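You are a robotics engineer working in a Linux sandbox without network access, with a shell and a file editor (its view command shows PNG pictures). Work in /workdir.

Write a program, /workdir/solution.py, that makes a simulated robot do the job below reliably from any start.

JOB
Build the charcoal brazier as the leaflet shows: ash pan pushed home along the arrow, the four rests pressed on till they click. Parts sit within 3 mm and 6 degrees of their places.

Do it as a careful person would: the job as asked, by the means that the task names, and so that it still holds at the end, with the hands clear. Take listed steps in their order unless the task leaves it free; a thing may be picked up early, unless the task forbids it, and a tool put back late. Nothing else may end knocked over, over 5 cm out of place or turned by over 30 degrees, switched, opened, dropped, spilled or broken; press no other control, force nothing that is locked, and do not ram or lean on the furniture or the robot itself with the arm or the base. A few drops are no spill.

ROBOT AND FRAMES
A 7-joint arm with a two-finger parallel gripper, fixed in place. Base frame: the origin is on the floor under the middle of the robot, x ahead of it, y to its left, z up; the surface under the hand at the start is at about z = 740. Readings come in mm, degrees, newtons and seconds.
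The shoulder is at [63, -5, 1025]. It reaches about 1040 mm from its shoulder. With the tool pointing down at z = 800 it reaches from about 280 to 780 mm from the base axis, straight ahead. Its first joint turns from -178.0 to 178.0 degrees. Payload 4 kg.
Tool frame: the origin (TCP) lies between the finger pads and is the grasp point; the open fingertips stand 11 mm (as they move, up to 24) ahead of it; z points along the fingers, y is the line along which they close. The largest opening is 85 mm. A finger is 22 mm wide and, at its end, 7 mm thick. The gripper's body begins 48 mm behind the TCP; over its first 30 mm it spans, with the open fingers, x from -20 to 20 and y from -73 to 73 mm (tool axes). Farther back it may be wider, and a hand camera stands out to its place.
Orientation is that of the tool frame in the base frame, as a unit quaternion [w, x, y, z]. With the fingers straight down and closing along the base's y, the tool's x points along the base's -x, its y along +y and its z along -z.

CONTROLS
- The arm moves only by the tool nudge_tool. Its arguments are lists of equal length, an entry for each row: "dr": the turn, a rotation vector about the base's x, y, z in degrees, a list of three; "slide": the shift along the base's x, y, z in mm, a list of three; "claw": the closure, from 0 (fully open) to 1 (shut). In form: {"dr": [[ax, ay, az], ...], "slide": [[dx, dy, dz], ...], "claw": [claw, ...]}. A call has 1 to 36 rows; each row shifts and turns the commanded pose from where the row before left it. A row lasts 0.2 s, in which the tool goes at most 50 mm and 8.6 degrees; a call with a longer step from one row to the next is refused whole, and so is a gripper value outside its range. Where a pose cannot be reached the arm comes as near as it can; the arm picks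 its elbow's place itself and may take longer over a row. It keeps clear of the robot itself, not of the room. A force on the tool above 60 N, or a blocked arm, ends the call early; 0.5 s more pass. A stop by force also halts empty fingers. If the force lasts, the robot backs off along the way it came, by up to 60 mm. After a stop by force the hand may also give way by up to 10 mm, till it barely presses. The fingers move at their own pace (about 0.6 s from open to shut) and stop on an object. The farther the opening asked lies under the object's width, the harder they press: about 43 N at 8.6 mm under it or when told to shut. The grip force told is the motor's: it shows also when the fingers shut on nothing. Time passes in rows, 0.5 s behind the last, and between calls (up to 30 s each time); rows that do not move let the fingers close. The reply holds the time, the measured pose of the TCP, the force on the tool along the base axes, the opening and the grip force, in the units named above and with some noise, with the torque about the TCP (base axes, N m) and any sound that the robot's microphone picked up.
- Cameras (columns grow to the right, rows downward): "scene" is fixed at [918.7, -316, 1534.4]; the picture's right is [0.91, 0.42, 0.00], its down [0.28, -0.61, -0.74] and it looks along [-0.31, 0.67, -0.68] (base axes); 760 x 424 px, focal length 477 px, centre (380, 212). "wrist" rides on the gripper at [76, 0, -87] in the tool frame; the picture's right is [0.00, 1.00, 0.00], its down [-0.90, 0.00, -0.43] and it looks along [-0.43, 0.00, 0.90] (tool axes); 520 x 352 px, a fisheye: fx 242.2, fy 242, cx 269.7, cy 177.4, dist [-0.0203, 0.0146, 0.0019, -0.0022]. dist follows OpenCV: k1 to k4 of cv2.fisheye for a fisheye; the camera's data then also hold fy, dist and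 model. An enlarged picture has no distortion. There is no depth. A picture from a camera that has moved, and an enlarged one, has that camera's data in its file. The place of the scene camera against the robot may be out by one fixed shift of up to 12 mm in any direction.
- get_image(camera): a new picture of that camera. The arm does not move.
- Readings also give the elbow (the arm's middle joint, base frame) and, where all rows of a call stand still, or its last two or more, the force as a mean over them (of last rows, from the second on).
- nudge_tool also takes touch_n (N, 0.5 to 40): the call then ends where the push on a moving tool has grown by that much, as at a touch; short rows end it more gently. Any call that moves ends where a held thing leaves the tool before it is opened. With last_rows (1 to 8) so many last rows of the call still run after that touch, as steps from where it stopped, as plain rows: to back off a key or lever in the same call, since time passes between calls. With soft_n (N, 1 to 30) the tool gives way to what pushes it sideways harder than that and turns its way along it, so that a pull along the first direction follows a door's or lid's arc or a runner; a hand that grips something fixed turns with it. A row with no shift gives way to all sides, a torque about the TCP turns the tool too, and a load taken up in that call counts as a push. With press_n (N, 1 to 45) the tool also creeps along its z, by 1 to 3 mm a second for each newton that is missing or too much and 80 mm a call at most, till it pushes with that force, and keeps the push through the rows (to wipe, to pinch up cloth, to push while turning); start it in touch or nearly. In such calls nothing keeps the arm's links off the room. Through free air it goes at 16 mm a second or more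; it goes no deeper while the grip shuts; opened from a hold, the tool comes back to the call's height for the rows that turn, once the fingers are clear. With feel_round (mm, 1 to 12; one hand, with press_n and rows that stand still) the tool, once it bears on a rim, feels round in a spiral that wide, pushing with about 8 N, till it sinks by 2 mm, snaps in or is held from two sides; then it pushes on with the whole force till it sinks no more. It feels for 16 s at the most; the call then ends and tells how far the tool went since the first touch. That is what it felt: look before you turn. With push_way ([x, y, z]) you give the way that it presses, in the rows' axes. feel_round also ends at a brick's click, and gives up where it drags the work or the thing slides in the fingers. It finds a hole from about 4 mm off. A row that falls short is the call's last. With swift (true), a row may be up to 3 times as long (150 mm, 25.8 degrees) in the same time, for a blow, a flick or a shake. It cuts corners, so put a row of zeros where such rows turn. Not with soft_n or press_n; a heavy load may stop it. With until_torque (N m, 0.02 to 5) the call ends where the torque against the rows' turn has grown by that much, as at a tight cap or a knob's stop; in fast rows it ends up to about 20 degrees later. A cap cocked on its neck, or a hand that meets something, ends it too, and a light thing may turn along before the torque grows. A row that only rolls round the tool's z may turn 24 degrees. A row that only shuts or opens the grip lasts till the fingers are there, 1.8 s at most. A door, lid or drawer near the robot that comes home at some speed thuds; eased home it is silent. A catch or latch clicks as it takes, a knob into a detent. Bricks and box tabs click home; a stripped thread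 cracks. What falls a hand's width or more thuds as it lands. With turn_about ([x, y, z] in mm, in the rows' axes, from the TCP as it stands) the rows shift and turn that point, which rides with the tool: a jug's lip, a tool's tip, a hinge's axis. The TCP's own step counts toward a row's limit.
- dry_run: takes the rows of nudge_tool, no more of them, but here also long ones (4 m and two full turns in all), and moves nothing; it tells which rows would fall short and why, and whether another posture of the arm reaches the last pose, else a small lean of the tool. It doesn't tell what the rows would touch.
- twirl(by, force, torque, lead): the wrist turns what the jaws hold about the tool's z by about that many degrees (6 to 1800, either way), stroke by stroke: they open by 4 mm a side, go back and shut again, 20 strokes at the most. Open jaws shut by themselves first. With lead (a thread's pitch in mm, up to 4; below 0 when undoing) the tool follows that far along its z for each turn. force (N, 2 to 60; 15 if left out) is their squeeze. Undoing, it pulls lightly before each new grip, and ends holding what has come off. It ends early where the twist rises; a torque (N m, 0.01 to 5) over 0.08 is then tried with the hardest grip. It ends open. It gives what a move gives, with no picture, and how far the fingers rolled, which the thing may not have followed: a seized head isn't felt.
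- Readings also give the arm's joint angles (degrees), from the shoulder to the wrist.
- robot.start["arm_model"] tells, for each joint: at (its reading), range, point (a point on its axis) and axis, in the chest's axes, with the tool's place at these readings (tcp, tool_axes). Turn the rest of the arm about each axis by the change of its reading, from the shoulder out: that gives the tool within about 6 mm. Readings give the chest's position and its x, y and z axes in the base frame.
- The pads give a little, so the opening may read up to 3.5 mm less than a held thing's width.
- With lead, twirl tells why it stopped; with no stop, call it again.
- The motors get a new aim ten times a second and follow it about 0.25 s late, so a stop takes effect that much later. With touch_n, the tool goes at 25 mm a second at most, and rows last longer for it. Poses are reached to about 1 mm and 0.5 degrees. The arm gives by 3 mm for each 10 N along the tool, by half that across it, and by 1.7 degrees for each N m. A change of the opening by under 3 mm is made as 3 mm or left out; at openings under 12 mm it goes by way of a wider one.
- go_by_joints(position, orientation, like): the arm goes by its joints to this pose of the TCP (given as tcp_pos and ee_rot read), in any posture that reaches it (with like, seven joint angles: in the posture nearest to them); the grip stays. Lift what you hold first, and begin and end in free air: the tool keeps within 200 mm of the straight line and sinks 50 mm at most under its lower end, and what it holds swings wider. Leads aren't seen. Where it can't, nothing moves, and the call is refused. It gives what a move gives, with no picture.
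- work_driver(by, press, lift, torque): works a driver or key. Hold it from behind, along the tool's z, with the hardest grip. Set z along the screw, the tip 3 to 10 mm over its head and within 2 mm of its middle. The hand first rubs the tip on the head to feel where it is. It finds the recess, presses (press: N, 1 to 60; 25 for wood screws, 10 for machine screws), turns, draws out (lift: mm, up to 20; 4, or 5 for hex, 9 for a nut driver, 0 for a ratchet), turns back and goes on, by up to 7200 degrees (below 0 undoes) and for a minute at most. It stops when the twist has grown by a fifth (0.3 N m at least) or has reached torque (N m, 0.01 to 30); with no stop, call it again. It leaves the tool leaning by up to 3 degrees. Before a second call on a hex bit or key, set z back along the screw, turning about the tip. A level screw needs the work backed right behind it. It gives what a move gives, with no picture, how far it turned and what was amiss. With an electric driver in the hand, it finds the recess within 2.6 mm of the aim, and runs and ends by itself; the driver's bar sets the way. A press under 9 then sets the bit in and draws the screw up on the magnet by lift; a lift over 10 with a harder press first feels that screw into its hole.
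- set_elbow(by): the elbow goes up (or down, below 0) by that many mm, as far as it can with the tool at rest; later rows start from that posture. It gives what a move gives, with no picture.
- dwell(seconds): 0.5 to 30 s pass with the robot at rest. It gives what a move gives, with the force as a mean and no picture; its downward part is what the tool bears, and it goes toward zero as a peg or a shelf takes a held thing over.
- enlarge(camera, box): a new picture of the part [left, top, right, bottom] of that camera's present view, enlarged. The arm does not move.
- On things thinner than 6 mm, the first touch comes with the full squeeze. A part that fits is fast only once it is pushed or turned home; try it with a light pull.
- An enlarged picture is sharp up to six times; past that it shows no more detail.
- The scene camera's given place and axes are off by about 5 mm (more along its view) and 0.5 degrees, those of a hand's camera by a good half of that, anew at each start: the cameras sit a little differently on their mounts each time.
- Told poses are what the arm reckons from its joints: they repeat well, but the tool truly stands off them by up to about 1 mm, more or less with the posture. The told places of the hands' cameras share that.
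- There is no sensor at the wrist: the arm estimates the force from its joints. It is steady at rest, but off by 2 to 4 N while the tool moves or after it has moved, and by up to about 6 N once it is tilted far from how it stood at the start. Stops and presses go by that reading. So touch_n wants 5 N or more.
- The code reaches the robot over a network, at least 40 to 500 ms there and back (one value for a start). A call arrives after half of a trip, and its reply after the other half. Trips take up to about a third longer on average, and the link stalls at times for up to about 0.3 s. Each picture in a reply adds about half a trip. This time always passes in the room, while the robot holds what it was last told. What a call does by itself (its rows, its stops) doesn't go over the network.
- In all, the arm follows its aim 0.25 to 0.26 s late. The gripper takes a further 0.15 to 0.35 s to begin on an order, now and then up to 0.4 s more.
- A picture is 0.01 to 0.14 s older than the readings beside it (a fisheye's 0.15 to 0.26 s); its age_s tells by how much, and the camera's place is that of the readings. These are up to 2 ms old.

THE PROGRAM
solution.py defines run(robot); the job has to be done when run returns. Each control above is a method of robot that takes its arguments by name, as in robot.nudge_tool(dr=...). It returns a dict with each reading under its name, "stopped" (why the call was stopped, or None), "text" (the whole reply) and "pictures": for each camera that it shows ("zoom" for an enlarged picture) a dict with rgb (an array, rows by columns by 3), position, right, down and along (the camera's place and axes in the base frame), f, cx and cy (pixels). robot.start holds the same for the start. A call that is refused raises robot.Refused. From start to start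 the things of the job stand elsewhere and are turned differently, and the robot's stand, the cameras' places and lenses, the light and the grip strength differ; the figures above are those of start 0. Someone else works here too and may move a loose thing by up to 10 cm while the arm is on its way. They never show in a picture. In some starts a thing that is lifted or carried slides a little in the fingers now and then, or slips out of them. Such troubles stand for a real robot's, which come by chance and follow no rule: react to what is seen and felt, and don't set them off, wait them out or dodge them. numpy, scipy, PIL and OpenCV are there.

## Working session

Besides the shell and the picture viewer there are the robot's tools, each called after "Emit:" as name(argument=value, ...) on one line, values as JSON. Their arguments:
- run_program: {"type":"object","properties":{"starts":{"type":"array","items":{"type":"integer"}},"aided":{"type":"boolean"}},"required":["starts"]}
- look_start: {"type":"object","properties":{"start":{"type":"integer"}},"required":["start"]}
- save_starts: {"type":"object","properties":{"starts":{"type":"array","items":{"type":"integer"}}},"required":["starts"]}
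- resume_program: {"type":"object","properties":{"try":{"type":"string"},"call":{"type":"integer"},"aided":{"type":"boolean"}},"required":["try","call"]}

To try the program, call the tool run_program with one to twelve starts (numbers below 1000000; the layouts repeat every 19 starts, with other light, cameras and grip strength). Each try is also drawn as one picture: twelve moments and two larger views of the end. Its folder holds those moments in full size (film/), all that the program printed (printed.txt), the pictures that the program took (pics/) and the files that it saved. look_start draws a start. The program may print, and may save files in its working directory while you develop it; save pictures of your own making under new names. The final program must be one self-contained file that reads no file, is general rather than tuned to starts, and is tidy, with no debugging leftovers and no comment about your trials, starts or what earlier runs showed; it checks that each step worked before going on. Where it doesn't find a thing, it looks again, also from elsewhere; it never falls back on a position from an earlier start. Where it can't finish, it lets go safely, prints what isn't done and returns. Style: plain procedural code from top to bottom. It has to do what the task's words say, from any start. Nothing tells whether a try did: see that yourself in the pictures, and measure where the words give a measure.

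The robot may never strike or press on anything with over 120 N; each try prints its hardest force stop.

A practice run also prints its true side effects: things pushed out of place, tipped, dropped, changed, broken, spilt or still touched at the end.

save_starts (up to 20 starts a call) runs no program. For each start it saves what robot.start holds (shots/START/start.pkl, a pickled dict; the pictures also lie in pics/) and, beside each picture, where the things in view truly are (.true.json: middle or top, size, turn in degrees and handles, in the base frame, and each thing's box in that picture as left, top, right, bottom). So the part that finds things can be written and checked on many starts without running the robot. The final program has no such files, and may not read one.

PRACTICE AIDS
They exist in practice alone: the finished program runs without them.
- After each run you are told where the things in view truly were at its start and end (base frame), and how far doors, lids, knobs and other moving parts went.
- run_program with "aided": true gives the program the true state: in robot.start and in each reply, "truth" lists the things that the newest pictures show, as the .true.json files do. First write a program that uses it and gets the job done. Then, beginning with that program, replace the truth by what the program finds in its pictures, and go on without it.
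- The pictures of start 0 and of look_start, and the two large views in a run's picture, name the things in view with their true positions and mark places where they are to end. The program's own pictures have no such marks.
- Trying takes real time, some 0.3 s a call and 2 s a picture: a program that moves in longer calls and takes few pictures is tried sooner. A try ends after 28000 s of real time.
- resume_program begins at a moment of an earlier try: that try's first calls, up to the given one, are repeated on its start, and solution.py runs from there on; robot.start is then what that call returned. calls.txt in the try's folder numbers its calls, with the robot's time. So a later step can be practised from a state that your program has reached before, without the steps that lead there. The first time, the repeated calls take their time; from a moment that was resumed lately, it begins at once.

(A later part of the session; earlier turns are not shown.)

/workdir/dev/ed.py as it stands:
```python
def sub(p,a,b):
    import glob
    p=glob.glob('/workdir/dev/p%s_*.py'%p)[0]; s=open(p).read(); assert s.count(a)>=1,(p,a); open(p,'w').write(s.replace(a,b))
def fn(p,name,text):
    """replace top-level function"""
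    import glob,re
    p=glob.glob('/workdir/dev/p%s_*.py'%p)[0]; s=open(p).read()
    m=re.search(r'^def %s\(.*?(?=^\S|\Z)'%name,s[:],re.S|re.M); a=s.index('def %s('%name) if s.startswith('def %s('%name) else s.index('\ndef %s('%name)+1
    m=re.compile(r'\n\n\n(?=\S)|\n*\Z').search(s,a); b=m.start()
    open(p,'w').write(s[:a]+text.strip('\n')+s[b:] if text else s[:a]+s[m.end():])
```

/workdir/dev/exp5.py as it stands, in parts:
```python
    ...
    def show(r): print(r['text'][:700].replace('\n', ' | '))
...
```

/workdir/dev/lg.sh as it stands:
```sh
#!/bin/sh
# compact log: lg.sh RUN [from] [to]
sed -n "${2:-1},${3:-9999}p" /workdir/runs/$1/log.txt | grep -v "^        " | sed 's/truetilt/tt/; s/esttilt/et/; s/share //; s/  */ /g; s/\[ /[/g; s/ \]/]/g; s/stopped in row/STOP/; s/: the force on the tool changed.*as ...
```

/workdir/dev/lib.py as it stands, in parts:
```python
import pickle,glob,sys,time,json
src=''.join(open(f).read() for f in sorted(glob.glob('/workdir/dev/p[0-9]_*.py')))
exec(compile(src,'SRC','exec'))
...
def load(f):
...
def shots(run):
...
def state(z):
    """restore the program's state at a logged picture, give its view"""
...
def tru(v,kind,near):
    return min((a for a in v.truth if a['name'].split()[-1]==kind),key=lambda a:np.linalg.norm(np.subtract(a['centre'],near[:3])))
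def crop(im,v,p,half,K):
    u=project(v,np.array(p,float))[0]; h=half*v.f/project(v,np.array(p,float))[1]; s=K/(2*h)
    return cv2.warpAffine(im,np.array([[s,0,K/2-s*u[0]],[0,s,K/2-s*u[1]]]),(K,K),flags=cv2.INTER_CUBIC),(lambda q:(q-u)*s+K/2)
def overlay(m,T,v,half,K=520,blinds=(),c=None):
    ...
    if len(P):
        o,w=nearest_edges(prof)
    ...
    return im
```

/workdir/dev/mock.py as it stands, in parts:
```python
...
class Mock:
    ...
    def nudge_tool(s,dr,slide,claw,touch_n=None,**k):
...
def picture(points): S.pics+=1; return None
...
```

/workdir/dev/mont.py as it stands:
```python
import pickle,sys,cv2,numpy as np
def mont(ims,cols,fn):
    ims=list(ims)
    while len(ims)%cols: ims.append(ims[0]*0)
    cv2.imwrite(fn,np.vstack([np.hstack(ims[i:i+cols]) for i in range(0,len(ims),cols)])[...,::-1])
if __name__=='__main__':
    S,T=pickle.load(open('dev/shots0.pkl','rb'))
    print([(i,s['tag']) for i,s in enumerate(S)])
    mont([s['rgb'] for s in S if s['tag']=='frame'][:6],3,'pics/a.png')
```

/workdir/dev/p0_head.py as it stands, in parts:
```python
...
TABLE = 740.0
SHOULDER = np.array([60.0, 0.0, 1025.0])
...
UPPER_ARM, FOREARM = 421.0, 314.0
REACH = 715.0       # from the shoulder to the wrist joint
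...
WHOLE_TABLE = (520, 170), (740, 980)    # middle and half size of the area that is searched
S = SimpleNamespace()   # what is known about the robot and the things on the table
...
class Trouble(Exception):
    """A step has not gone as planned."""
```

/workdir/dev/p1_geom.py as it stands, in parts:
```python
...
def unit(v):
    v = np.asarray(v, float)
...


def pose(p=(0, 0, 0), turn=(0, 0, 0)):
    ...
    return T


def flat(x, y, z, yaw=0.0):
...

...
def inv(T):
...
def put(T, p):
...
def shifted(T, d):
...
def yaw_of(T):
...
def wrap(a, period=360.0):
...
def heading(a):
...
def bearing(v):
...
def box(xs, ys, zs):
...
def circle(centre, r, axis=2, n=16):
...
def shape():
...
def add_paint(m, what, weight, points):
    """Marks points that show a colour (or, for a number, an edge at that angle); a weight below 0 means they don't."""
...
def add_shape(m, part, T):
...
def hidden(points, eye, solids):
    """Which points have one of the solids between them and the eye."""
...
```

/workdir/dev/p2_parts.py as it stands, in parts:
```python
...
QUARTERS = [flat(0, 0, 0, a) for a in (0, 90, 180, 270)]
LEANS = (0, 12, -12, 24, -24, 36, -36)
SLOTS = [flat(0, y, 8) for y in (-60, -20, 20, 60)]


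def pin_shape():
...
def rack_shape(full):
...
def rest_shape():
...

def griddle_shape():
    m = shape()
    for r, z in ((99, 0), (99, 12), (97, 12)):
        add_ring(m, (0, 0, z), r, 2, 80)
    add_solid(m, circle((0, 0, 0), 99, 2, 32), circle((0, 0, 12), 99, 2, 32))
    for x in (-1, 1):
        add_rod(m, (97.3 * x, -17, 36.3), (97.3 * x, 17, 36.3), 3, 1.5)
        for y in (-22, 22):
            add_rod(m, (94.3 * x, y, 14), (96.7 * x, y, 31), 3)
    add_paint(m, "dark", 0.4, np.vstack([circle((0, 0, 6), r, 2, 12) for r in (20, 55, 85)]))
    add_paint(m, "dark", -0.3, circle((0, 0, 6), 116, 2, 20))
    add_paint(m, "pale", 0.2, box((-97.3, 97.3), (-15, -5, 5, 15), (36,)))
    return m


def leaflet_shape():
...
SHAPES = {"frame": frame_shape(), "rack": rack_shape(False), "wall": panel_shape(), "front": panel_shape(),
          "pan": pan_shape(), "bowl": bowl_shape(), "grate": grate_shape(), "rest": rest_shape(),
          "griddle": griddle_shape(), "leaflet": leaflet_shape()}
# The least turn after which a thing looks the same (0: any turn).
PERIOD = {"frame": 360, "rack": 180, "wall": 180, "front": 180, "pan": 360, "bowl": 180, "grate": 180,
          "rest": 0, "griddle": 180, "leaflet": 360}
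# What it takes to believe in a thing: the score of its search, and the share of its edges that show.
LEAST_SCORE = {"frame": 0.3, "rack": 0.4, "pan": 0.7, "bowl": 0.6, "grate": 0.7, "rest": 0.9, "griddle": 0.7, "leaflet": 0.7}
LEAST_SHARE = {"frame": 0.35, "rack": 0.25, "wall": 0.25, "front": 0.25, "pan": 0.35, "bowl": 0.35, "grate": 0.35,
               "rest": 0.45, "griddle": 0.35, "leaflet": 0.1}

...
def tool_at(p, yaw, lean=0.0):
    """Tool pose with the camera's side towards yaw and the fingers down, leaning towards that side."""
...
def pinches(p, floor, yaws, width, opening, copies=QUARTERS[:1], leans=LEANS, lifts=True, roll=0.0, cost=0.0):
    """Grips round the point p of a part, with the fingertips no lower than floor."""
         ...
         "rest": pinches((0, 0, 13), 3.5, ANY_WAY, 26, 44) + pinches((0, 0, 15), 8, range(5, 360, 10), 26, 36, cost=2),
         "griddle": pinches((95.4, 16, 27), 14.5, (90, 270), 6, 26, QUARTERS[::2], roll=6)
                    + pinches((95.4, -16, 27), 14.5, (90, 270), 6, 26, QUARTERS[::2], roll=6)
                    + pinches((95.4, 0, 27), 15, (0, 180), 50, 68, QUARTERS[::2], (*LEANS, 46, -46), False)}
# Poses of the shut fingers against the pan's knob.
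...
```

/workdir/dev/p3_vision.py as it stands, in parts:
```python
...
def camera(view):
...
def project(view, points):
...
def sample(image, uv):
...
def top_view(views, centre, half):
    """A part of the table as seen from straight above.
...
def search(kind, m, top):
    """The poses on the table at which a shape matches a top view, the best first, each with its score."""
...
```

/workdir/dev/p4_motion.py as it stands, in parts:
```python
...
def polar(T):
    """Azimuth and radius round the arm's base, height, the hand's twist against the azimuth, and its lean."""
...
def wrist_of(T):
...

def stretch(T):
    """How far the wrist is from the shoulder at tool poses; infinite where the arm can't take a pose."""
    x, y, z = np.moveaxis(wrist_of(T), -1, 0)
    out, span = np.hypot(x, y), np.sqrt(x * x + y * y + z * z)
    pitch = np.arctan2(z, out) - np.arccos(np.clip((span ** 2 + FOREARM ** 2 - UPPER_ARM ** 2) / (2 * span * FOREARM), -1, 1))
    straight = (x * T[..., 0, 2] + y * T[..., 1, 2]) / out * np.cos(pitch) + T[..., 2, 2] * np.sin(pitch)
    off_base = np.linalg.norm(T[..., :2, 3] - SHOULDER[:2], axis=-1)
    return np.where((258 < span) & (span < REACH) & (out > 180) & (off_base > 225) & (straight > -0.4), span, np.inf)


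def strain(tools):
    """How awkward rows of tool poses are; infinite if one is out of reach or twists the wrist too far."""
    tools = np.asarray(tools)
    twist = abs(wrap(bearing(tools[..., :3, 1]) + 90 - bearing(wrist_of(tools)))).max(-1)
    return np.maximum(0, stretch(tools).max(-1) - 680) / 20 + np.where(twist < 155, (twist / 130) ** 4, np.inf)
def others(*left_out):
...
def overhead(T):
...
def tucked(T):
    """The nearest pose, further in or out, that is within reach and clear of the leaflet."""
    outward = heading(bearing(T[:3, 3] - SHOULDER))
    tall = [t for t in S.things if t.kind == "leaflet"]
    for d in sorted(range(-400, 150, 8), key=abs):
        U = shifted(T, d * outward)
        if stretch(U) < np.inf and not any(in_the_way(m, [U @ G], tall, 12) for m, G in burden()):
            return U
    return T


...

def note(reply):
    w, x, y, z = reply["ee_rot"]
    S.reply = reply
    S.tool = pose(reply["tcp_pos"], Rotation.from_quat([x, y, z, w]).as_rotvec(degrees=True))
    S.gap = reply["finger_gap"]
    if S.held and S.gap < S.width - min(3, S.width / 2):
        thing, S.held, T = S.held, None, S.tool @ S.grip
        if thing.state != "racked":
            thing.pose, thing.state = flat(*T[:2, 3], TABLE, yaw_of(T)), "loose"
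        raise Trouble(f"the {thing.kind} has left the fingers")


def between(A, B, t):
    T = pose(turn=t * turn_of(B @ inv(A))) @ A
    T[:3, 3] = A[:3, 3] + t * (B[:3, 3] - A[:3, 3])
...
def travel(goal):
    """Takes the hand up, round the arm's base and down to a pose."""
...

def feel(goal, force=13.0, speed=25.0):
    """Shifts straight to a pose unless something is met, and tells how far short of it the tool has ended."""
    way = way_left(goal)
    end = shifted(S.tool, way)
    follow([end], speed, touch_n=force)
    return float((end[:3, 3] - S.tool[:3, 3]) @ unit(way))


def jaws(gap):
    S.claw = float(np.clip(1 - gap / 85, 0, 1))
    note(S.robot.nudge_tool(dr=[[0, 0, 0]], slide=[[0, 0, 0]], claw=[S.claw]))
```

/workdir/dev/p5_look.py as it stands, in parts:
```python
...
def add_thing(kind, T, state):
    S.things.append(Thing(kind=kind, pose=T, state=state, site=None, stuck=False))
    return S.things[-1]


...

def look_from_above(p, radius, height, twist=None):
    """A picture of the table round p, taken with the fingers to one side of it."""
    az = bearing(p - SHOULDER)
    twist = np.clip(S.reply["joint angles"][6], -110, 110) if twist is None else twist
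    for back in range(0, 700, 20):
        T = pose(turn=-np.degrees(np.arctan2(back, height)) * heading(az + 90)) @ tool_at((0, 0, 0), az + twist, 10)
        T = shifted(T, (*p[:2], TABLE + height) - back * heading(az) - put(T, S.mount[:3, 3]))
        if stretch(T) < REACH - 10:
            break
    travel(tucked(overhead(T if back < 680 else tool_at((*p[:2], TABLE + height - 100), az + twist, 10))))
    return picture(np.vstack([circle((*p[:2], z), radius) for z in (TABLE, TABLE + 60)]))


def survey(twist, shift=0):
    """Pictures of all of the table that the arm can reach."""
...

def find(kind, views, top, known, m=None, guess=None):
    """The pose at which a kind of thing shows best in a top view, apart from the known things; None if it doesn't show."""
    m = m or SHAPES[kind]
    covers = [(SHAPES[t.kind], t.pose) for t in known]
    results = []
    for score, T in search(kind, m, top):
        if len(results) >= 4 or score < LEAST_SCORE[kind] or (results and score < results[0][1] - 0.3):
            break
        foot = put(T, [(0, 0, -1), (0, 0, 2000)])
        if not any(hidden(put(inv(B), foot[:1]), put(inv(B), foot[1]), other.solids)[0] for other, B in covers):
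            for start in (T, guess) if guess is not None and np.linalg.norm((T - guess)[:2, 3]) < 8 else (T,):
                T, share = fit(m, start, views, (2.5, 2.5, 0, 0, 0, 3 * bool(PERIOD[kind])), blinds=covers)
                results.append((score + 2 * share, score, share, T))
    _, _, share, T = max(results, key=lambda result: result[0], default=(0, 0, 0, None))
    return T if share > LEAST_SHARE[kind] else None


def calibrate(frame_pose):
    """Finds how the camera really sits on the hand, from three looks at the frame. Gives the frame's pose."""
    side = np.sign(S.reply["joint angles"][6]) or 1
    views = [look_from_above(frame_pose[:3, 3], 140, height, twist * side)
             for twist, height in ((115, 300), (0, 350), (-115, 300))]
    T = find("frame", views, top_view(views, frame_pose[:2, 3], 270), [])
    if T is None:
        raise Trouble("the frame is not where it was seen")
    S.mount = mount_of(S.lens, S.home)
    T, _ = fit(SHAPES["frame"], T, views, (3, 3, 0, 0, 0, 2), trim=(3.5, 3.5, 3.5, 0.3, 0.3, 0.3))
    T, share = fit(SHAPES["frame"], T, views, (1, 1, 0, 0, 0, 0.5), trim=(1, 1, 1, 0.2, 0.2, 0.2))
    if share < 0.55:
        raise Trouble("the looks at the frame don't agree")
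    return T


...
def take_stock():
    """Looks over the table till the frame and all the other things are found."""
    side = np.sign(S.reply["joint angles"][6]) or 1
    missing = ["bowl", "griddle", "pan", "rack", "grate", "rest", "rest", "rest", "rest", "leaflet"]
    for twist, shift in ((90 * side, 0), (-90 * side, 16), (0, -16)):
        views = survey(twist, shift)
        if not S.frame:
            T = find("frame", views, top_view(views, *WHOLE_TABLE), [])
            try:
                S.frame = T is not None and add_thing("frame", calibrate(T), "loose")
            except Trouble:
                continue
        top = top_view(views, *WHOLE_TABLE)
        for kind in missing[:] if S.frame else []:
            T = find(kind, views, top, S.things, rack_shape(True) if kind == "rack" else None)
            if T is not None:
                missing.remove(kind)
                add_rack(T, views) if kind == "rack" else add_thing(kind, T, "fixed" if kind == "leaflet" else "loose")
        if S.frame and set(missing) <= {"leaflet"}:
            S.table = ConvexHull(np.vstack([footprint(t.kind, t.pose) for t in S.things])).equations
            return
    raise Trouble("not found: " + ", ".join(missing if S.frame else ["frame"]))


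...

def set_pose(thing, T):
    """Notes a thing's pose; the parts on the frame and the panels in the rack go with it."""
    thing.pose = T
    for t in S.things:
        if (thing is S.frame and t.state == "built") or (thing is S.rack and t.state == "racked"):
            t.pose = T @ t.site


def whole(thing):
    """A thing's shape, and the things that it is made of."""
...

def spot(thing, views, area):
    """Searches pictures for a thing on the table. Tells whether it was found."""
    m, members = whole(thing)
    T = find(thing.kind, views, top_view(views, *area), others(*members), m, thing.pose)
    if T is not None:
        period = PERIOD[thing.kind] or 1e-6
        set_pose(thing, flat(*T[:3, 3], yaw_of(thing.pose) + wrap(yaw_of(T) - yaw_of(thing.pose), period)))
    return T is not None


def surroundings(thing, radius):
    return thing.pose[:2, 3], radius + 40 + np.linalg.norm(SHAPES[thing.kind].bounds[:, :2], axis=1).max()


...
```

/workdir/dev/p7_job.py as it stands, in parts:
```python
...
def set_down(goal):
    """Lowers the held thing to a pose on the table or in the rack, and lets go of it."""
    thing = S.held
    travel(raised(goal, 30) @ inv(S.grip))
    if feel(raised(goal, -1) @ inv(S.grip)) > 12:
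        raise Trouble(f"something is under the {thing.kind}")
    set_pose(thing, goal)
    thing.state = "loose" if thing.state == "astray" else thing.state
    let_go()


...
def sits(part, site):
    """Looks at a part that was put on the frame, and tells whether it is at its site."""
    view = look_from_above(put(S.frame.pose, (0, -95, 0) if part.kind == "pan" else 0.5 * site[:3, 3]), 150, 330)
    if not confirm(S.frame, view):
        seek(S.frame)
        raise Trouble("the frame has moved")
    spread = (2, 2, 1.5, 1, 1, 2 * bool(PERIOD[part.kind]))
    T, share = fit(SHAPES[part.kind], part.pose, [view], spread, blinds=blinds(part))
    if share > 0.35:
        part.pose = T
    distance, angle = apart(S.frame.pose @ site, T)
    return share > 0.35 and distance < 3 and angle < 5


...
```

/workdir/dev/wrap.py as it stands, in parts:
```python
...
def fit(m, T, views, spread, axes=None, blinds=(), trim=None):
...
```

```bash
cd /workdir; for r in 018_start39 018_start41 018_start43 018_start44 016_start40; do echo == $r; dev/lg.sh $r | grep "sits" | cut -c1-130 | awk '{$2="";print}' ; done | grep -v "^$" | head -75; dev/lg.sh 018_start43 | awk '$1>=335 && $1<=385' | cut -c1-150
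```

```text
== 018_start39
115  True pic15 [1.0] off [-0.3 -0.2 1.2 -0.1 -0.2 -0.1] | err [-0.5 -0.9 1.2] yaw -0.4 tt 0 et 0.2
148  True pic20 [1.0] off [0.2 -0.1 1. -0. 0.1 0.1] | err [0.3 -0.8 1.] yaw -0.2 tt 0 et 0.1
181  True pic25 [1.0] off [-0.1 -0.2 1.6 -0.1 0. 0.1] | err [-0.7 -0.2 1.6] yaw -0.2 tt 0 et 0.1
216  True pic30 [0.92] off [-0.4 0.1 1. -0.2 -0.1 -0.] | err [-0.7 0.4 1.] yaw -0.2 tt 0 et 0.2
276  True pic38 [0.93] off [-0.1 0.1 -1.5 1.6 0.3 -0.] | err [-0.2 1. -1.] yaw 0.6 tt 0 et 1.6
339  True pic47 [0.81] off [-0.2 0.7 -0.5 -0. 0. -0.4] | err [-0.7 -0.1 -1.5] yaw 0.3 tt 0 et 0.1
378  True pic53 [0.98] off [0.3 -0.5 -0.2 0.2 -0.1 0.2] | err [-0.6 0.4 -1.2] yaw -0.4 tt 0 et 0.2
425  True pic59 [0.91] off [0.2 -0.6 -0.3 -0.6 -0.6 0.1] | err [-0.6 -0. -2.6] yaw -0.0 tt 0 et 0.8
470  True pic65 [0.83] off [0.1 -0.7 0.4 0.2 -0.1 -0.4] | err [-0.6 0. -1.8] yaw 0.0 tt 0 et 0.2
525  True pic71 [0.75] off [0.1 -1.2 -0.1 -0.2 -0.7 -0.5] | err [-0.3 -0.6 -3.3] yaw 0.0 tt 0 et 0.8
574  True pic77 [0.75] off [-0.1 0.1 0.5 -0.2 -0.3 -0.] | err [-0.1 0.4 -1.8] yaw -0.0 tt 0 et 0.3
== 018_start41
168  True pic18 [1.0] off [-0.9 0.2 1.3 -0.1 -0.1 0.1] | err [0.2 -0.3 1.3] yaw -0.7 tt 0 et 0.1
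213  True pic23 [1.0] off [0.4 -0.3 1.7 0.1 0.1 -0.1] | err [0.7 0.4 1.7] yaw 0.1 tt 0 et 0.2
256  True pic28 [1.0] off [-0.9 0.7 1.5 -0.1 -0.1 0.] | err [0.2 0.2 1.5] yaw -0.7 tt 0 et 0.2
301  True pic33 [0.94] off [0.2 0.4 1.3 0. -0. -0.] | err [0.6 0.1 1.3] yaw -0.7 tt 0 et 0.0
377  True pic41 [0.91] off [-1. 0.3 -1.4 1.8 -0.1 0.1] | err [0.3 0.7 -0.9] yaw -0.6 tt 0 et 1.8
458  True pic50 [0.84] off [0.3 0.6 -0.2 -0. -0. -0.] | err [0.4 0.1 -1.2] yaw 0.3 tt 0 et 0.0
509  True pic56 [0.98] off [0.7 0.3 -0.1 0.2 0. 0.3] | err [0.2 0.4 -1.1] yaw -0.5 tt 0 et 0.2
565  True pic62 [0.73] off [-0.5 -0.7 0.4 -0.3 -0.3 0.1] | err [0.6 -0.8 -1.8] yaw -0.0 tt 0 et 0.4
619  True pic68 [0.86] off [-1. -0.2 -0.1 -0.2 -0.1 -0.1] | err [-0.1 -0.2 -2.4] yaw 0.0 tt 0 et 0.2
678  True pic74 [0.74] off [-0.9 -0.2 0.4 -0.3 -0. -0.3] | err [-0.1 -0.1 -1.9] yaw -0.0 tt 0 et 0.3
731  True pic80 [0.88] off [0.1 -0.8 0.4 -0.1 0.2 0.] | err [0.2 -0.8 -1.9] yaw -0.0 tt 0 et 0.2
782  True pic86 [0.88] off [0. 0.9 0.4 0.1 0.6 0.4] | err [0.3 -0.9 0.] yaw -0.4 tt 0 et 0.6
== 018_start43
88  True pic12 [1.0] off [-0.7 -0.1 1.5 -0.2 -0.1 -0.3] | err [0.1 1. 1.5] yaw 0.1 tt 0 et 0.3
124  True pic17 [1.0] off [0.4 -0.3 1.7 0.1 0.1 0.2] | err [0.5 0.3 1.7] yaw 0.5 tt 0 et 0.2
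159  True pic22 [1.0] off [0.4 -0.1 1.9 -0.2 0.1 0.] | err [0.6 0.8 1.9] yaw 0.5 tt 0 et 0.2
194  True pic27 [0.97] off [-0.3 0. 1.6 -0.2 0.1 0.1] | err [1. 1.2 1.6] yaw 0.5 tt 0 et 0.3
258  True pic35 [0.89] off [-1. 0.6 -0.9 1.3 -0.1 0.1] | err [1.1 0.4 -0.4] yaw 0.6 tt 0 et 1.3
320  True pic44 [0.8] off [0.2 0.9 -0.3 0.1 -0.1 0.2] | err [-0.1 1. -1.3] yaw -0.4 tt 0 et 0.1
359  False pic50 [0.97] off [-1.6 -2.8 -0.1 -0.1 -0. -0.1] | err [0.3 0.7 -1.1] yaw 0.6 tt 0 et 0.1
391  True pic55 [0.97] off [-0.2 -2. 0.3 -0.1 0.1 0.] | err [0.7 0.3 -0.7] yaw -0.3 tt 0 et 0.2
437  False pic61 [0.78] off [-3.2 -0.4 0.3 0. -0.1 0.8] | err [0.2 1.3 -1.9] yaw -0.0 tt 0 et 0.1
476  True pic66 [0.79] off [0.4 -1.1 0.7 0.2 -0.4 0.6] | err [1.2 0.6 -1.6] yaw -0.0 tt 0 et 0.4
524  True pic72 [0.85] off [0.9 -1.1 -0.3 -0.1 -0.3 -0.1] | err [0.1 1.8 -2.5] yaw 0.0 tt 0 et 0.3
571  True pic78 [0.78] off [0.3 -1.2 0.1 -0.3 -0.1 -0.1] | err [-0.3 1.2 -2.2] yaw -0.0 tt 0 et 0.3
654  True pic89 [0.77] off [0.7 -1.3 0.5 -0.1 -0.5 -0.1] | err [0.1 1.2 -1.7] yaw -0.0 tt 0 et 0.5
712  True pic97 [0.83] off [0.5 0.8 0.2 -0.1 0.4 4.1] | err [0.5 1.1 -0.2] yaw 0.5 tt 0 et 0.4
== 018_start44
216  True pic19 [1.0] off [0.4 0. 1. -0.2 0. -0.] | err [-0.4 0. 1.] yaw 0.1 tt 0 et 0.2
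263  True pic24 [1.0] off [-0.2 0.2 1. -0.2 -0.1 -0.] | err [0.5 -0.6 1.] yaw 0.0 tt 0 et 0.2
307  True pic29 [1.0] off [-0.1 0.1 1.4 -0.1 -0. 0.2] | err [-0.5 -0.2 1.4] yaw 0.2 tt 0 et 0.1
352  True pic34 [0.94] off [0. 0.3 1.4 -0.1 0.1 -0.] | err [-0.4 0.4 1.4] yaw 0.1 tt 0 et 0.1
430  True pic42 [0.86] off [0.7 -0. -0.8 1. 0. 0.1] | err [0.9 1. -0.3] yaw 0.1 tt 0 et 1.0
477  True pic48 [0.83] off [0.9 -0.5 -0.3 0. 0.1 -0.] | err [-0.2 0.1 -1.3] yaw 0.1 tt 0 et 0.1
524  True pic54 [0.99] off [0.2 -0.7 -0.6 0.2 -0.1 -0.4] | err [0.4 0.5 -1.6] yaw -0.3 tt 0 et 0.2
576  True pic60 [0.75] off [0.7 -0.2 0.7 0.2 -0. -0.] | err [-0.3 -0.3 -1.6] yaw -0.0 tt 0 et 0.2
628  True pic66 [0.86] off [0.8 -0.5 -0.1 -0.2 -0.2 0.] | err [-0.3 -0.2 -2.3] yaw -0.0 tt 0 et 0.3
692  False pic72 [0.31] off [0.7 7.6 0.1 -0.6 -0.2 -1.8] | err [0. 9.6 -3.2] yaw -0.0 tt 0 et 0.7
== 016_start40
87  True pic12 [1.0] off [0.4 0.1 1.5 -0.2 0.2 0.] | err [0.6 0.5 1.5] yaw -0.4 tt 0 et 0.3
121  True pic17 [1.0] off [-0.2 -0.3 1.3 0.1 0. 0.1] | err [0.6 0.2 1.3] yaw -0.5 tt 0 et 0.1
153  True pic22 [1.0] off [-0.5 0.2 1.3 0.1 -0.1 -0.1] | err [-0.2 -0.3 1.3] yaw -0.5 tt 0 et 0.1
188  True pic27 [0.95] off [-0.2 0.1 1.4 0.2 -0.2 0.1] | err [0.5 0.3 1.4] yaw -0.4 tt 0 et 0.3
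257  True pic35 [0.94] off [0.1 0.3 -1.6 1.3 0.1 0.1] | err [0.5 1.5 -1.] yaw -0.4 tt 0 et 1.3
299  True pic41 [0.86] off [0.8 0.4 -0.1 0. -0. -0.3] | err [0.7 1. -1.1] yaw -0.7 tt 0 et 0.0
338  True pic47 [0.99] off [0.5 0. -0.2 0. -0. 0.1] | err [-0.1 -0.2 -1.2] yaw -0.5 tt 0 et 0.0
 335 grasp grate True gap 16.0 lean 0 j7 73
 338 gauge pic47 [0.67, 0.68] moved [-1.3 -0.2 0.2 -0.4 0. -0.1] err [-0.4 1. -1.9] yaw -0.0 tt 0 et 0.5 TRUEoff [-1. 0.9 -1.7]
 338 line_up #232
 344 confirm frame True pic48 [0.63] err [0.8 -0.2 -2.] yaw 0.6 tt 0 et 0.0
 346 gauge pic49 [0.7, 0.71] moved [-1.4 -0. 0. 0. 0.1 -0.1] err [-0.3 0.7 -0.6] yaw -0.4 tt 1 et 0.5 TRUEoff [-0.9 0.6 -0.6]
 347 #241 rows 16 tcp [668.6 12.9 835.5] F [-1.7 -1.4 6.6] gap 16.0 touch 13.0 
 351 feel short 3.0
 359 confirm frame True pic50 [0.75] err [0.9 -0.2 -2.] yaw 0.7 tt 0 et 0.0
 359 sits False pic50 [0.97] off [-1.6 -2.8 -0.1 -0.1 -0. -0.1] | err [0.3 0.7 -1.1] yaw 0.6 tt 0 et 0.1
 359 install ======== grate #247
 364 confirm grate True pic51 [0.89] err [0.1 0.8 -0.7] yaw 0.5 tt 0 et 1.0
 366 #255 rows 9 tcp [668.6 12.7 835.9] F [-0.6 -0.4 2.9] gap 38.0 touch 13.0 
 368 feel short 0.3
 370 grasp grate True gap 16.0 lean 0 j7 13
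 372 gauge pic52 [0.7, 0.69] moved [-1.4 -0.1 0.7 -0.1 -0.2 -0.3] err [-0. 1.4 -1.4] yaw 0.5 tt 0 et 0.7 TRUEoff [-1.1 1.3 -0.8]
 372 line_up #259
 375 confirm frame True pic53 [0.64] err [0.8 -0.4 -2.] yaw 0.8 tt 0 et 0.0
 378 gauge pic54 [0.65, 0.65] moved [-1.5 0.2 0.7 0.4 -0.2 -0.3] err [-0.6 0.9 -1.1] yaw -0.3 tt 1 et 0.6 TRUEoff [-0.7 0.8 -0.4]
 379 #268 rows 16 tcp [668.5 14.4 836.1] F [-1.6 0.4 7.3] gap 16.0 touch 13.0 
 383 feel short 3.1
```

```bash
cd /workdir; cp -r dev /tmp/dev_before; cat > /tmp/e.py <<'E'
import sys; sys.path.insert(0,'/workdir/dev')
from ed import *
# ---- parts
sub(2,'''SLOTS = [flat(0, y, 8) for y in (-60, -20, 20, 60)]
''','''SLOTS = [flat(0, y, 8) for y in (-60, -20, 20, 60)]
ON_ITS_SIDE = pose((-15.5, 0, 13), (0, 90, 0))      # the pose of a rest in the axes of a toppled one
''')
sub(2,'''def griddle_shape():''','''def toppled_rest_shape():
    m = shape()
    add_shape(m, rest_shape(), ON_ITS_SIDE)
    add_paint(m, "yellow", 1.5, box((-11, -5, 1), (-6, 0, 6), (24,)))
    add_paint(m, "yellow", -1.5, circle((-3, 0, 18), 24, 2, 16))
    add_paint(m, "wood", 0.3, circle((0, 0, 0), 36, 2, 16))
    return m


def griddle_shape():''')
sub(2,'''"griddle": griddle_shape(), "leaflet": leaflet_shape()}''','''"toppled rest": toppled_rest_shape(), "griddle": griddle_shape(), "leaflet": leaflet_shape()}
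RESTS = ("rest", "toppled rest")''')
sub(2,'''"rest": 0, "griddle": 180''','''"rest": 0, "toppled rest": 360, "griddle": 180''')
sub(2,'''"grate": 0.7, "rest": 0.9, "griddle": 0.7, "leaflet": 0.7}''','''"grate": 0.7, "rest": 0.9, "toppled rest": 0.9,
               "griddle": 0.7, "leaflet": 0.7}''')
sub(2,'''"rest": 0.45, "griddle": 0.35''','''"rest": 0.45, "toppled rest": 0.45, "griddle": 0.35''')
sub(2,'''         "griddle": pinches((95.4, 16, 27), 14.5, (90, 270), 6, 26, QUARTERS[::2], roll=6)
                    + pinches((95.4, -16, 27), 14.5, (90, 270), 6, 26, QUARTERS[::2], roll=6)
''','''         "toppled rest": pinches((-5, 0, 13), 3, (0, 180), 26, 44) + pinches((-1.5, 0, 13), 3, (180,), 26, 44, leans=(50,)),
         "griddle": pinches((96.7, 0, 20), 5.5, (90, 270), 6, 24, QUARTERS[::2], roll=2)
''')
# ---- motion
fn(4,'stretch','''
def stretch(T):
    """How far the wrist is from the shoulder at tool poses; infinite where the arm can't take a pose.

    Poses at which the upper arm would lean back count as such: the shoulder flips over there.
    """
    x, y, z = np.moveaxis(wrist_of(T), -1, 0)
    out, span = np.hypot(x, y), np.sqrt(x * x + y * y + z * z)
    upper, fore = (np.arctan2(z, out) + side * np.arccos(np.clip((span ** 2 + a * a - b * b) / (2 * span * a), -1, 1))
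                   for side, a, b in ((1, UPPER_ARM, FOREARM), (-1, FOREARM, UPPER_ARM)))
    straight = (x * T[..., 0, 2] + y * T[..., 1, 2]) / out * np.cos(fore) + T[..., 2, 2] * np.sin(fore)
    off_base = np.linalg.norm(T[..., :2, 3] - SHOULDER[:2], axis=-1)
    return np.where((258 < span) & (span < REACH) & (upper < 1.52) & (off_base > 225) & (straight > -0.4), span, np.inf)
''')
sub(4,'range(-400, 150, 8)','range(-400, 250, 8)')
fn(4,'note','''
def note(reply):
    """Takes in the readings of a reply."""
    w, x, y, z = reply["ee_rot"]
    S.reply = reply
    S.tool = pose(reply["tcp_pos"], Rotation.from_quat([x, y, z, w]).as_rotvec(degrees=True))
    S.gap = reply["finger_gap"]
    S.clicked = S.clicked or "snap" in str(reply.get("heard"))
    if S.held and S.gap < S.width - min(3, S.width / 2):
        thing, S.held, T = S.held, None, S.tool @ S.grip
        if thing.state != "racked":
            thing.pose, thing.state, thing.lost = flat(*T[:2, 3], TABLE, yaw_of(T)), "loose", True
        raise Trouble(f"the {thing.kind} has left the fingers")
''')
sub(4,'''def feel(goal''','''def straighten():
    """Brings the elbow back into line when it has swung aside, so that the first joint doesn't run into its end."""
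    az = bearing(wrist_of(S.tool))
    if abs(S.reply["joint angles"][0] - az) > 45:
        twist = np.clip(polar(S.tool)[3], -140, 140)
        travel(tool_at(SHOULDER + 440 * heading(az) + (0, 0, 40), az + twist))
        note(S.robot.go_by_joints(position=S.reply["tcp_pos"], orientation=S.reply["ee_rot"], like=[az, 12, 0, 88, 0, 80, twist]))


def feel(goal''')
sub(4,'''def jaws(gap):''','''def press(force, **options):
    still = [[0, 0, 0]] * 10
    note(S.robot.nudge_tool(dr=still, slide=still, claw=[S.claw] * 10, press_n=force, push_way=[0, 0, -1], **options))


def jaws(gap):''')
# ---- looking
sub(5,'site=None, stuck=False)','site=None, stuck=False, lost=False, tries=0)')
fn(5,'look_from_above','''
def look_from_above(p, radius, height, twist=None):
    """A picture of the table round p, taken with the fingers to one side of it."""
    az = bearing(p - SHOULDER)
    twist = np.clip(S.reply["joint angles"][6], -110, 110) if twist is None else twist
    for back in [*sorted(range(-200, 700, 20), key=abs), 0]:
        T = pose(turn=-np.degrees(np.arctan2(back, height)) * heading(az + 90)) @ tool_at((0, 0, 0), az + twist, 10)
        T = shifted(T, (*p[:2], TABLE + height) - back * heading(az) - put(T, S.mount[:3, 3]))
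        if stretch(T) < REACH - 10:
            break
    travel(tucked(overhead(T)))
    return picture(np.vstack([circle((*p[:2], z), radius) for z in (TABLE, TABLE + 60)]))
''')
fn(5,'find','''
def find(kind, views, top, known, m=None, guess=None):
    """Where a kind of thing shows best in a top view, apart from the known things, and the share of its edges that do.

    The share is 0 if the thing doesn't show.
    """
    m = m or SHAPES[kind]
    covers = [(SHAPES[t.kind], t.pose) for t in known]
    results, scores = [(0, 0, None)], []
    for score, T in search(kind, m, top):
        if len(scores) >= 4 or score < max([LEAST_SCORE[kind]] + [best - 0.3 for best in scores]):
            break
        foot = put(T, [(0, 0, -1), (0, 0, 2000)])
        if any(hidden(put(inv(B), foot[:1]), put(inv(B), foot[1]), other.solids)[0] for other, B in covers):
            continue
        scores.append(score)
        starts = [T @ flat(0, 0, 0, a) for a in (range(0, 360, 30) if kind == "toppled rest" else (0,))]
        starts += [guess] if guess is not None and np.linalg.norm((T - guess)[:2, 3]) < 8 else []
        for start in starts:
            turn = {"rest": 0, "toppled rest": 9}.get(kind, 3)
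            T, share = fit(m, start, views, (2.5, 2.5, 0, 0, 0, turn), blinds=covers)
            results.append((score + 2 * share, share, T))
    _, share, T = max(results, key=lambda result: result[0])
    return T, share * (share > LEAST_SHARE[kind])
''')
sub(5,'''    T = find("frame", views, top_view(views, frame_pose[:2, 3], 270), [])
    if T is None:''','''    T, share = find("frame", views, top_view(views, frame_pose[:2, 3], 270), [])
    if not share:''')
sub(5,'''            T = find("frame", views, top_view(views, *WHOLE_TABLE), [])
            try:
                S.frame = T is not None and add_thing''','''            T, share = find("frame", views, top_view(views, *WHOLE_TABLE), [])
            try:
                S.frame = share and add_thing''')
sub(5,'''            T = find(kind, views, top, S.things, rack_shape(True) if kind == "rack" else None)
            if T is not None:''','''            T, share = find(kind, views, top, S.things, rack_shape(True) if kind == "rack" else None)
            if share:''')
sub(5,'''        views = survey(twist, shift)
        if not S.frame:''','''        straighten()
        views = survey(twist, shift)
        if not S.frame:''')
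fn(5,'set_pose','''
def set_pose(thing, T):
    """Notes a thing's pose; the parts on the frame and the panels in the rack go with it."""
    change, thing.pose = T @ inv(thing.pose), T
    for t in S.things:
        if (thing is S.frame and t.state in ("built", "astray")) or (thing is S.rack and t.state == "racked"):
            t.pose = change @ t.pose
''')
fn(5,'spot','''
def spot(thing, views, area):
    """Searches pictures for a thing on the table; a rest may have toppled. Tells whether it was found."""
    m, members = whole(thing)
    top = top_view(views, *area)
    forms = {kind: SHAPES[kind] for kind in RESTS} if thing.kind in RESTS else {thing.kind: m}
    results = [(*find(kind, views, top, others(*members), m, thing.pose), kind) for kind, m in forms.items()]
    T, share, kind = max(results, key=lambda result: result[1])
    if share:
        thing.kind, thing.lost = kind, False
        set_pose(thing, flat(*T[:3, 3], yaw_of(thing.pose) + wrap(yaw_of(T) - yaw_of(thing.pose), PERIOD[kind] or 1e-6)))
    return share > 0
''')
E
python /tmp/e.py
cat > dev/t_top.py <<'E'
exec(open('/workdir/dev/lib.py').read())
def test(v,a,half):
    c=np.array(a['centre']); out=[]
    uv,d=project(v,c)
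    if not((uv>30).all() and (uv<490).all()) or not sample(v.free,uv[None,None])[0,0]: return
    top=top_view([v],c[:2]+(7,-5),half); t0=time.time()
    known=[t for t in others() if np.linalg.norm(t.pose[:2,3]-c[:2])>40]
    for k in RESTS:
        sc=search(k,SHAPES[k],top)[0][0]
        T,s=find(k,[v],top,known)
        out.append('%s sc %.2f sh %.2f e %s'%(k[:3],sc,s,None if T is None else np.round(np.r_[(T[:2,3]-c[:2]),yaw_of(T)],1)))
    ang=np.degrees(np.arccos(unit(camera(v)[:3,3]-c)[2]))
    print('tilt',a.get('tilt'),'d %d ang %d'%(d,ang),' | '.join(out),'%.1fs'%(time.time()-t0))
cache={}
for run,i,c,yaw in pickle.load(open('/workdir/dev/lying.pkl','rb'))[:30]:
    if run not in cache: cache[run]=shots(run)
    v=state(cache[run][i]); test(v,tru(v,'rest',c),85)
for run in ('018_start43','018_start44','018_start39'):
    Z=shots(run); n=0
    for z in Z[45::2]:
        v=state(z)
        for a in v.truth:
            if 'rest' in a['name'] and a['centre'][2]<757 and np.linalg.norm(a['centre']-camera(v)[:3,3])<430 and n<7: test(v,a,85); n+=1
E
OMP_NUM_THREADS=1 python dev/t_top.py
```

```text
recal 013_start4 [540.16 380.06] 0.9151696562767029 [ 74.98  -0.56 -88.5 ]
tilt 90 d 364 ang 12 res sc 2.13 sh 0.00 e [ 1.9 -7.8  0. ] | top sc 2.41 sh 0.71 e [   4.4   -9.3 -120.7] 0.3s
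tilt 90 d 172 ang 15 res sc 1.46 sh 0.00 e [ 6.4 -2.9 -0. ] | top sc 1.88 sh 0.00 e [  7.3  -5.9 -36. ] 0.4s
tilt 90 d 392 ang 1 res sc 2.14 sh 0.66 e [ 0.7 -6.   0. ] | top sc 2.40 sh 0.79 e [   2.9   -7.9 -128.1] 0.3s
tilt 90 d 342 ang 7 res sc 2.05 sh 0.60 e [-0.7 -3.3 -0. ] | top sc 2.18 sh 0.79 e [  -4.9   -7.8 -112.2] 0.3s
tilt 90 d 173 ang 16 res sc 1.84 sh 0.00 e [-0.1 -5.3 -0. ] | top sc 2.21 sh 0.75 e [  -2.3   -9.5 -112.2] 0.3s
tilt 90 d 301 ang 29 res sc 1.93 sh 0.64 e [ 1.5 -5.4 -0. ] | top sc 2.22 sh 0.81 e [ 0.4 -2.3 60.7] 0.3s
tilt 90 d 357 ang 6 res sc 2.17 sh 0.69 e [-2.2 -4.4 -0. ] | top sc 2.18 sh 0.87 e [-0.1 -1.2 58.1] 0.3s
tilt 90 d 172 ang 15 res sc 1.70 sh 0.00 e [ 0.3 -6.  -0. ] | top sc 2.04 sh 0.82 e [ 0.8 -1.  59.3] 0.4s
tilt 90 d 264 ang 26 res sc 2.26 sh 0.00 e [-4.1 -8.8  0. ] | top sc 2.50 sh 0.54 e [ -3.1  -9.1 -55.8] 0.4s
tilt 90 d 259 ang 26 res sc 2.22 sh 0.49 e [-4.5 -8.2  0. ] | top sc 2.46 sh 0.62 e [ -1.1  -8.4 -73.3] 0.3s
tilt 90 d 259 ang 26 res sc 2.26 sh 0.56 e [-0.2 -6.8  0. ] | top sc 2.52 sh 0.62 e [  0.1  -5.6 -42.3] 0.3s
tilt 90 d 352 ang 0 res sc 2.37 sh 0.63 e [-1.4 -3.7  0. ] | top sc 2.58 sh 0.83 e [ 2.  -0.8 59.7] 0.3s
tilt 90 d 174 ang 16 res sc 1.78 sh 0.00 e [-0.3 -1.7  0. ] | top sc 1.95 sh 0.81 e [ 0.9 -0.8 59.7] 0.3s
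tilt 90 d 263 ang 26 res sc 2.38 sh 0.50 e [-4.3 -8.4  0. ] | top sc 2.56 sh 0.72 e [ -0.4  -9.1 -69.3] 0.3s
tilt 90 d 264 ang 26 res sc 2.21 sh 0.00 e [-3.6 -8.2  0. ] | top sc 2.49 sh 0.66 e [ -0.8  -9.4 -70.8] 0.3s
tilt 90 d 263 ang 26 res sc 2.35 sh 0.00 e [-1.2 -7.4 -0. ] | top sc 2.52 sh 0.66 e [ -0.2  -9.7 -70.6] 0.3s
tilt 90 d 351 ang 0 res sc 2.31 sh 0.63 e [-2.6 -3.6  0. ] | top sc 2.54 sh 0.81 e [  2.6  -5.4 -42.6] 0.3s
tilt 90 d 172 ang 16 res sc 1.74 sh 0.00 e [ 2. -1.  0.] | top sc 2.02 sh 0.83 e [ 0.9 -0.1 60.1] 0.3s
tilt 90 d 263 ang 26 res sc 2.29 sh 0.51 e [-4.8 -8.5  0. ] | top sc 2.54 sh 0.70 e [ -0.7  -9.6 -71.6] 0.3s
tilt 90 d 271 ang 13 res sc 2.28 sh 0.66 e [ 1.5 -3.7  0. ] | top sc 2.63 sh 0.70 e [  -2.4   -6.6 -152.4] 0.3s
tilt 90 d 269 ang 26 res sc 2.32 sh 0.00 e [-1.5 -7.3 -0. ] | top sc 2.50 sh 0.70 e [ -0.4  -9.4 -69.1] 0.3s
tilt 90 d 351 ang 0 res sc 2.30 sh 0.65 e [-1.8 -4.   0. ] | top sc 2.54 sh 0.79 e [-5.7 -3.2 81.4] 0.4s
tilt 90 d 174 ang 15 res sc 1.76 sh 0.00 e [-0.2 -6.1 -0. ] | top sc 1.97 sh 0.80 e [ 0.7 -1.1 60. ] 0.3s
tilt 0 d 367 ang 21 res sc 2.25 sh 0.92 e [ 0.8 -0.2  0. ] | top sc 2.30 sh 0.69 e [   0.1   -2.5 -133.8] 0.6s
tilt 0 d 296 ang 50 res sc 0.23 sh 0.00 e None | top sc 0.52 sh 0.00 e None 0.1s
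tilt 0 d 303 ang 30 res sc 1.44 sh 0.72 e [-0.2  0.8  0. ] | top sc 1.56 sh 0.62 e [ -0.3  -7.6 -98.7] 0.6s
tilt 0 d 196 ang 56 res sc 1.14 sh 0.71 e [-0.7 -0.6  0. ] | top sc 1.32 sh 0.54 e [   5.    -2.4 -123.7] 0.6s
tilt 0 d 323 ang 40 res sc -0.13 sh 0.00 e None | top sc 0.29 sh 0.00 e None 0.0s
tilt 0 d 362 ang 24 res sc 1.28 sh 0.77 e [-0.7  0.2  0. ] | top sc 1.42 sh 0.65 e [  4.5  -2.7 -25.2] 0.6s
tilt 0 d 316 ang 27 res sc 0.92 sh 0.60 e [ 1.3 -1.7 -0. ] | top sc 1.17 sh 0.54 e [   6.     5.1 -104.7] 0.5s
tilt 0 d 264 ang 23 res sc 0.44 sh 0.00 e None | top sc 0.80 sh 0.00 e None 0.1s
tilt 0 d 325 ang 48 res sc 0.00 sh 0.00 e None | top sc 0.38 sh 0.00 e None 0.1s
tilt 0 d 324 ang 24 res sc 0.33 sh 0.00 e None | top sc 0.86 sh 0.00 e None 0.1s
```

```bash
cd /workdir; cat > /tmp/a.py <<'E'
exec(open('/workdir/dev/lib.py').read())
cache={};ims=[]
L=pickle.load(open('/workdir/dev/lying.pkl','rb'))
for k in (0,1,7,8,13,14,15,19):
    run,i,c,yaw=L[k]
    if run not in cache: cache[run]=shots(run)
    v=state(cache[run][i]); c=np.array(c)
    top=top_view([v],c[:2]+(7,-5),85)
    T,s=find('toppled rest',[v],top,[])
    im=overlay(SHAPES['toppled rest'],T,v,32,380)
    u=crop(v.rgb,v,put(T,SHAPES['toppled rest'].points.mean(0)),32,380)[1](project(v,c)[0]); cv2.circle(im,tuple(u.astype(int)),5,(255,0,0),-1)
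    cv2.putText(im,'%d %.2f'%(k,s),(2,14),0,.6,(0,0,0)); ims.append(im)
cv2.imwrite('/tmp/a.png',np.vstack([np.hstack(ims[:4]),np.hstack(ims[4:])])[...,::-1])
E
OMP_NUM_THREADS=1 python /tmp/a.py
```

```text
recal 013_start4 [540.16 380.06] 0.9151696562767029 [ 74.98  -0.56 -88.5 ]
```

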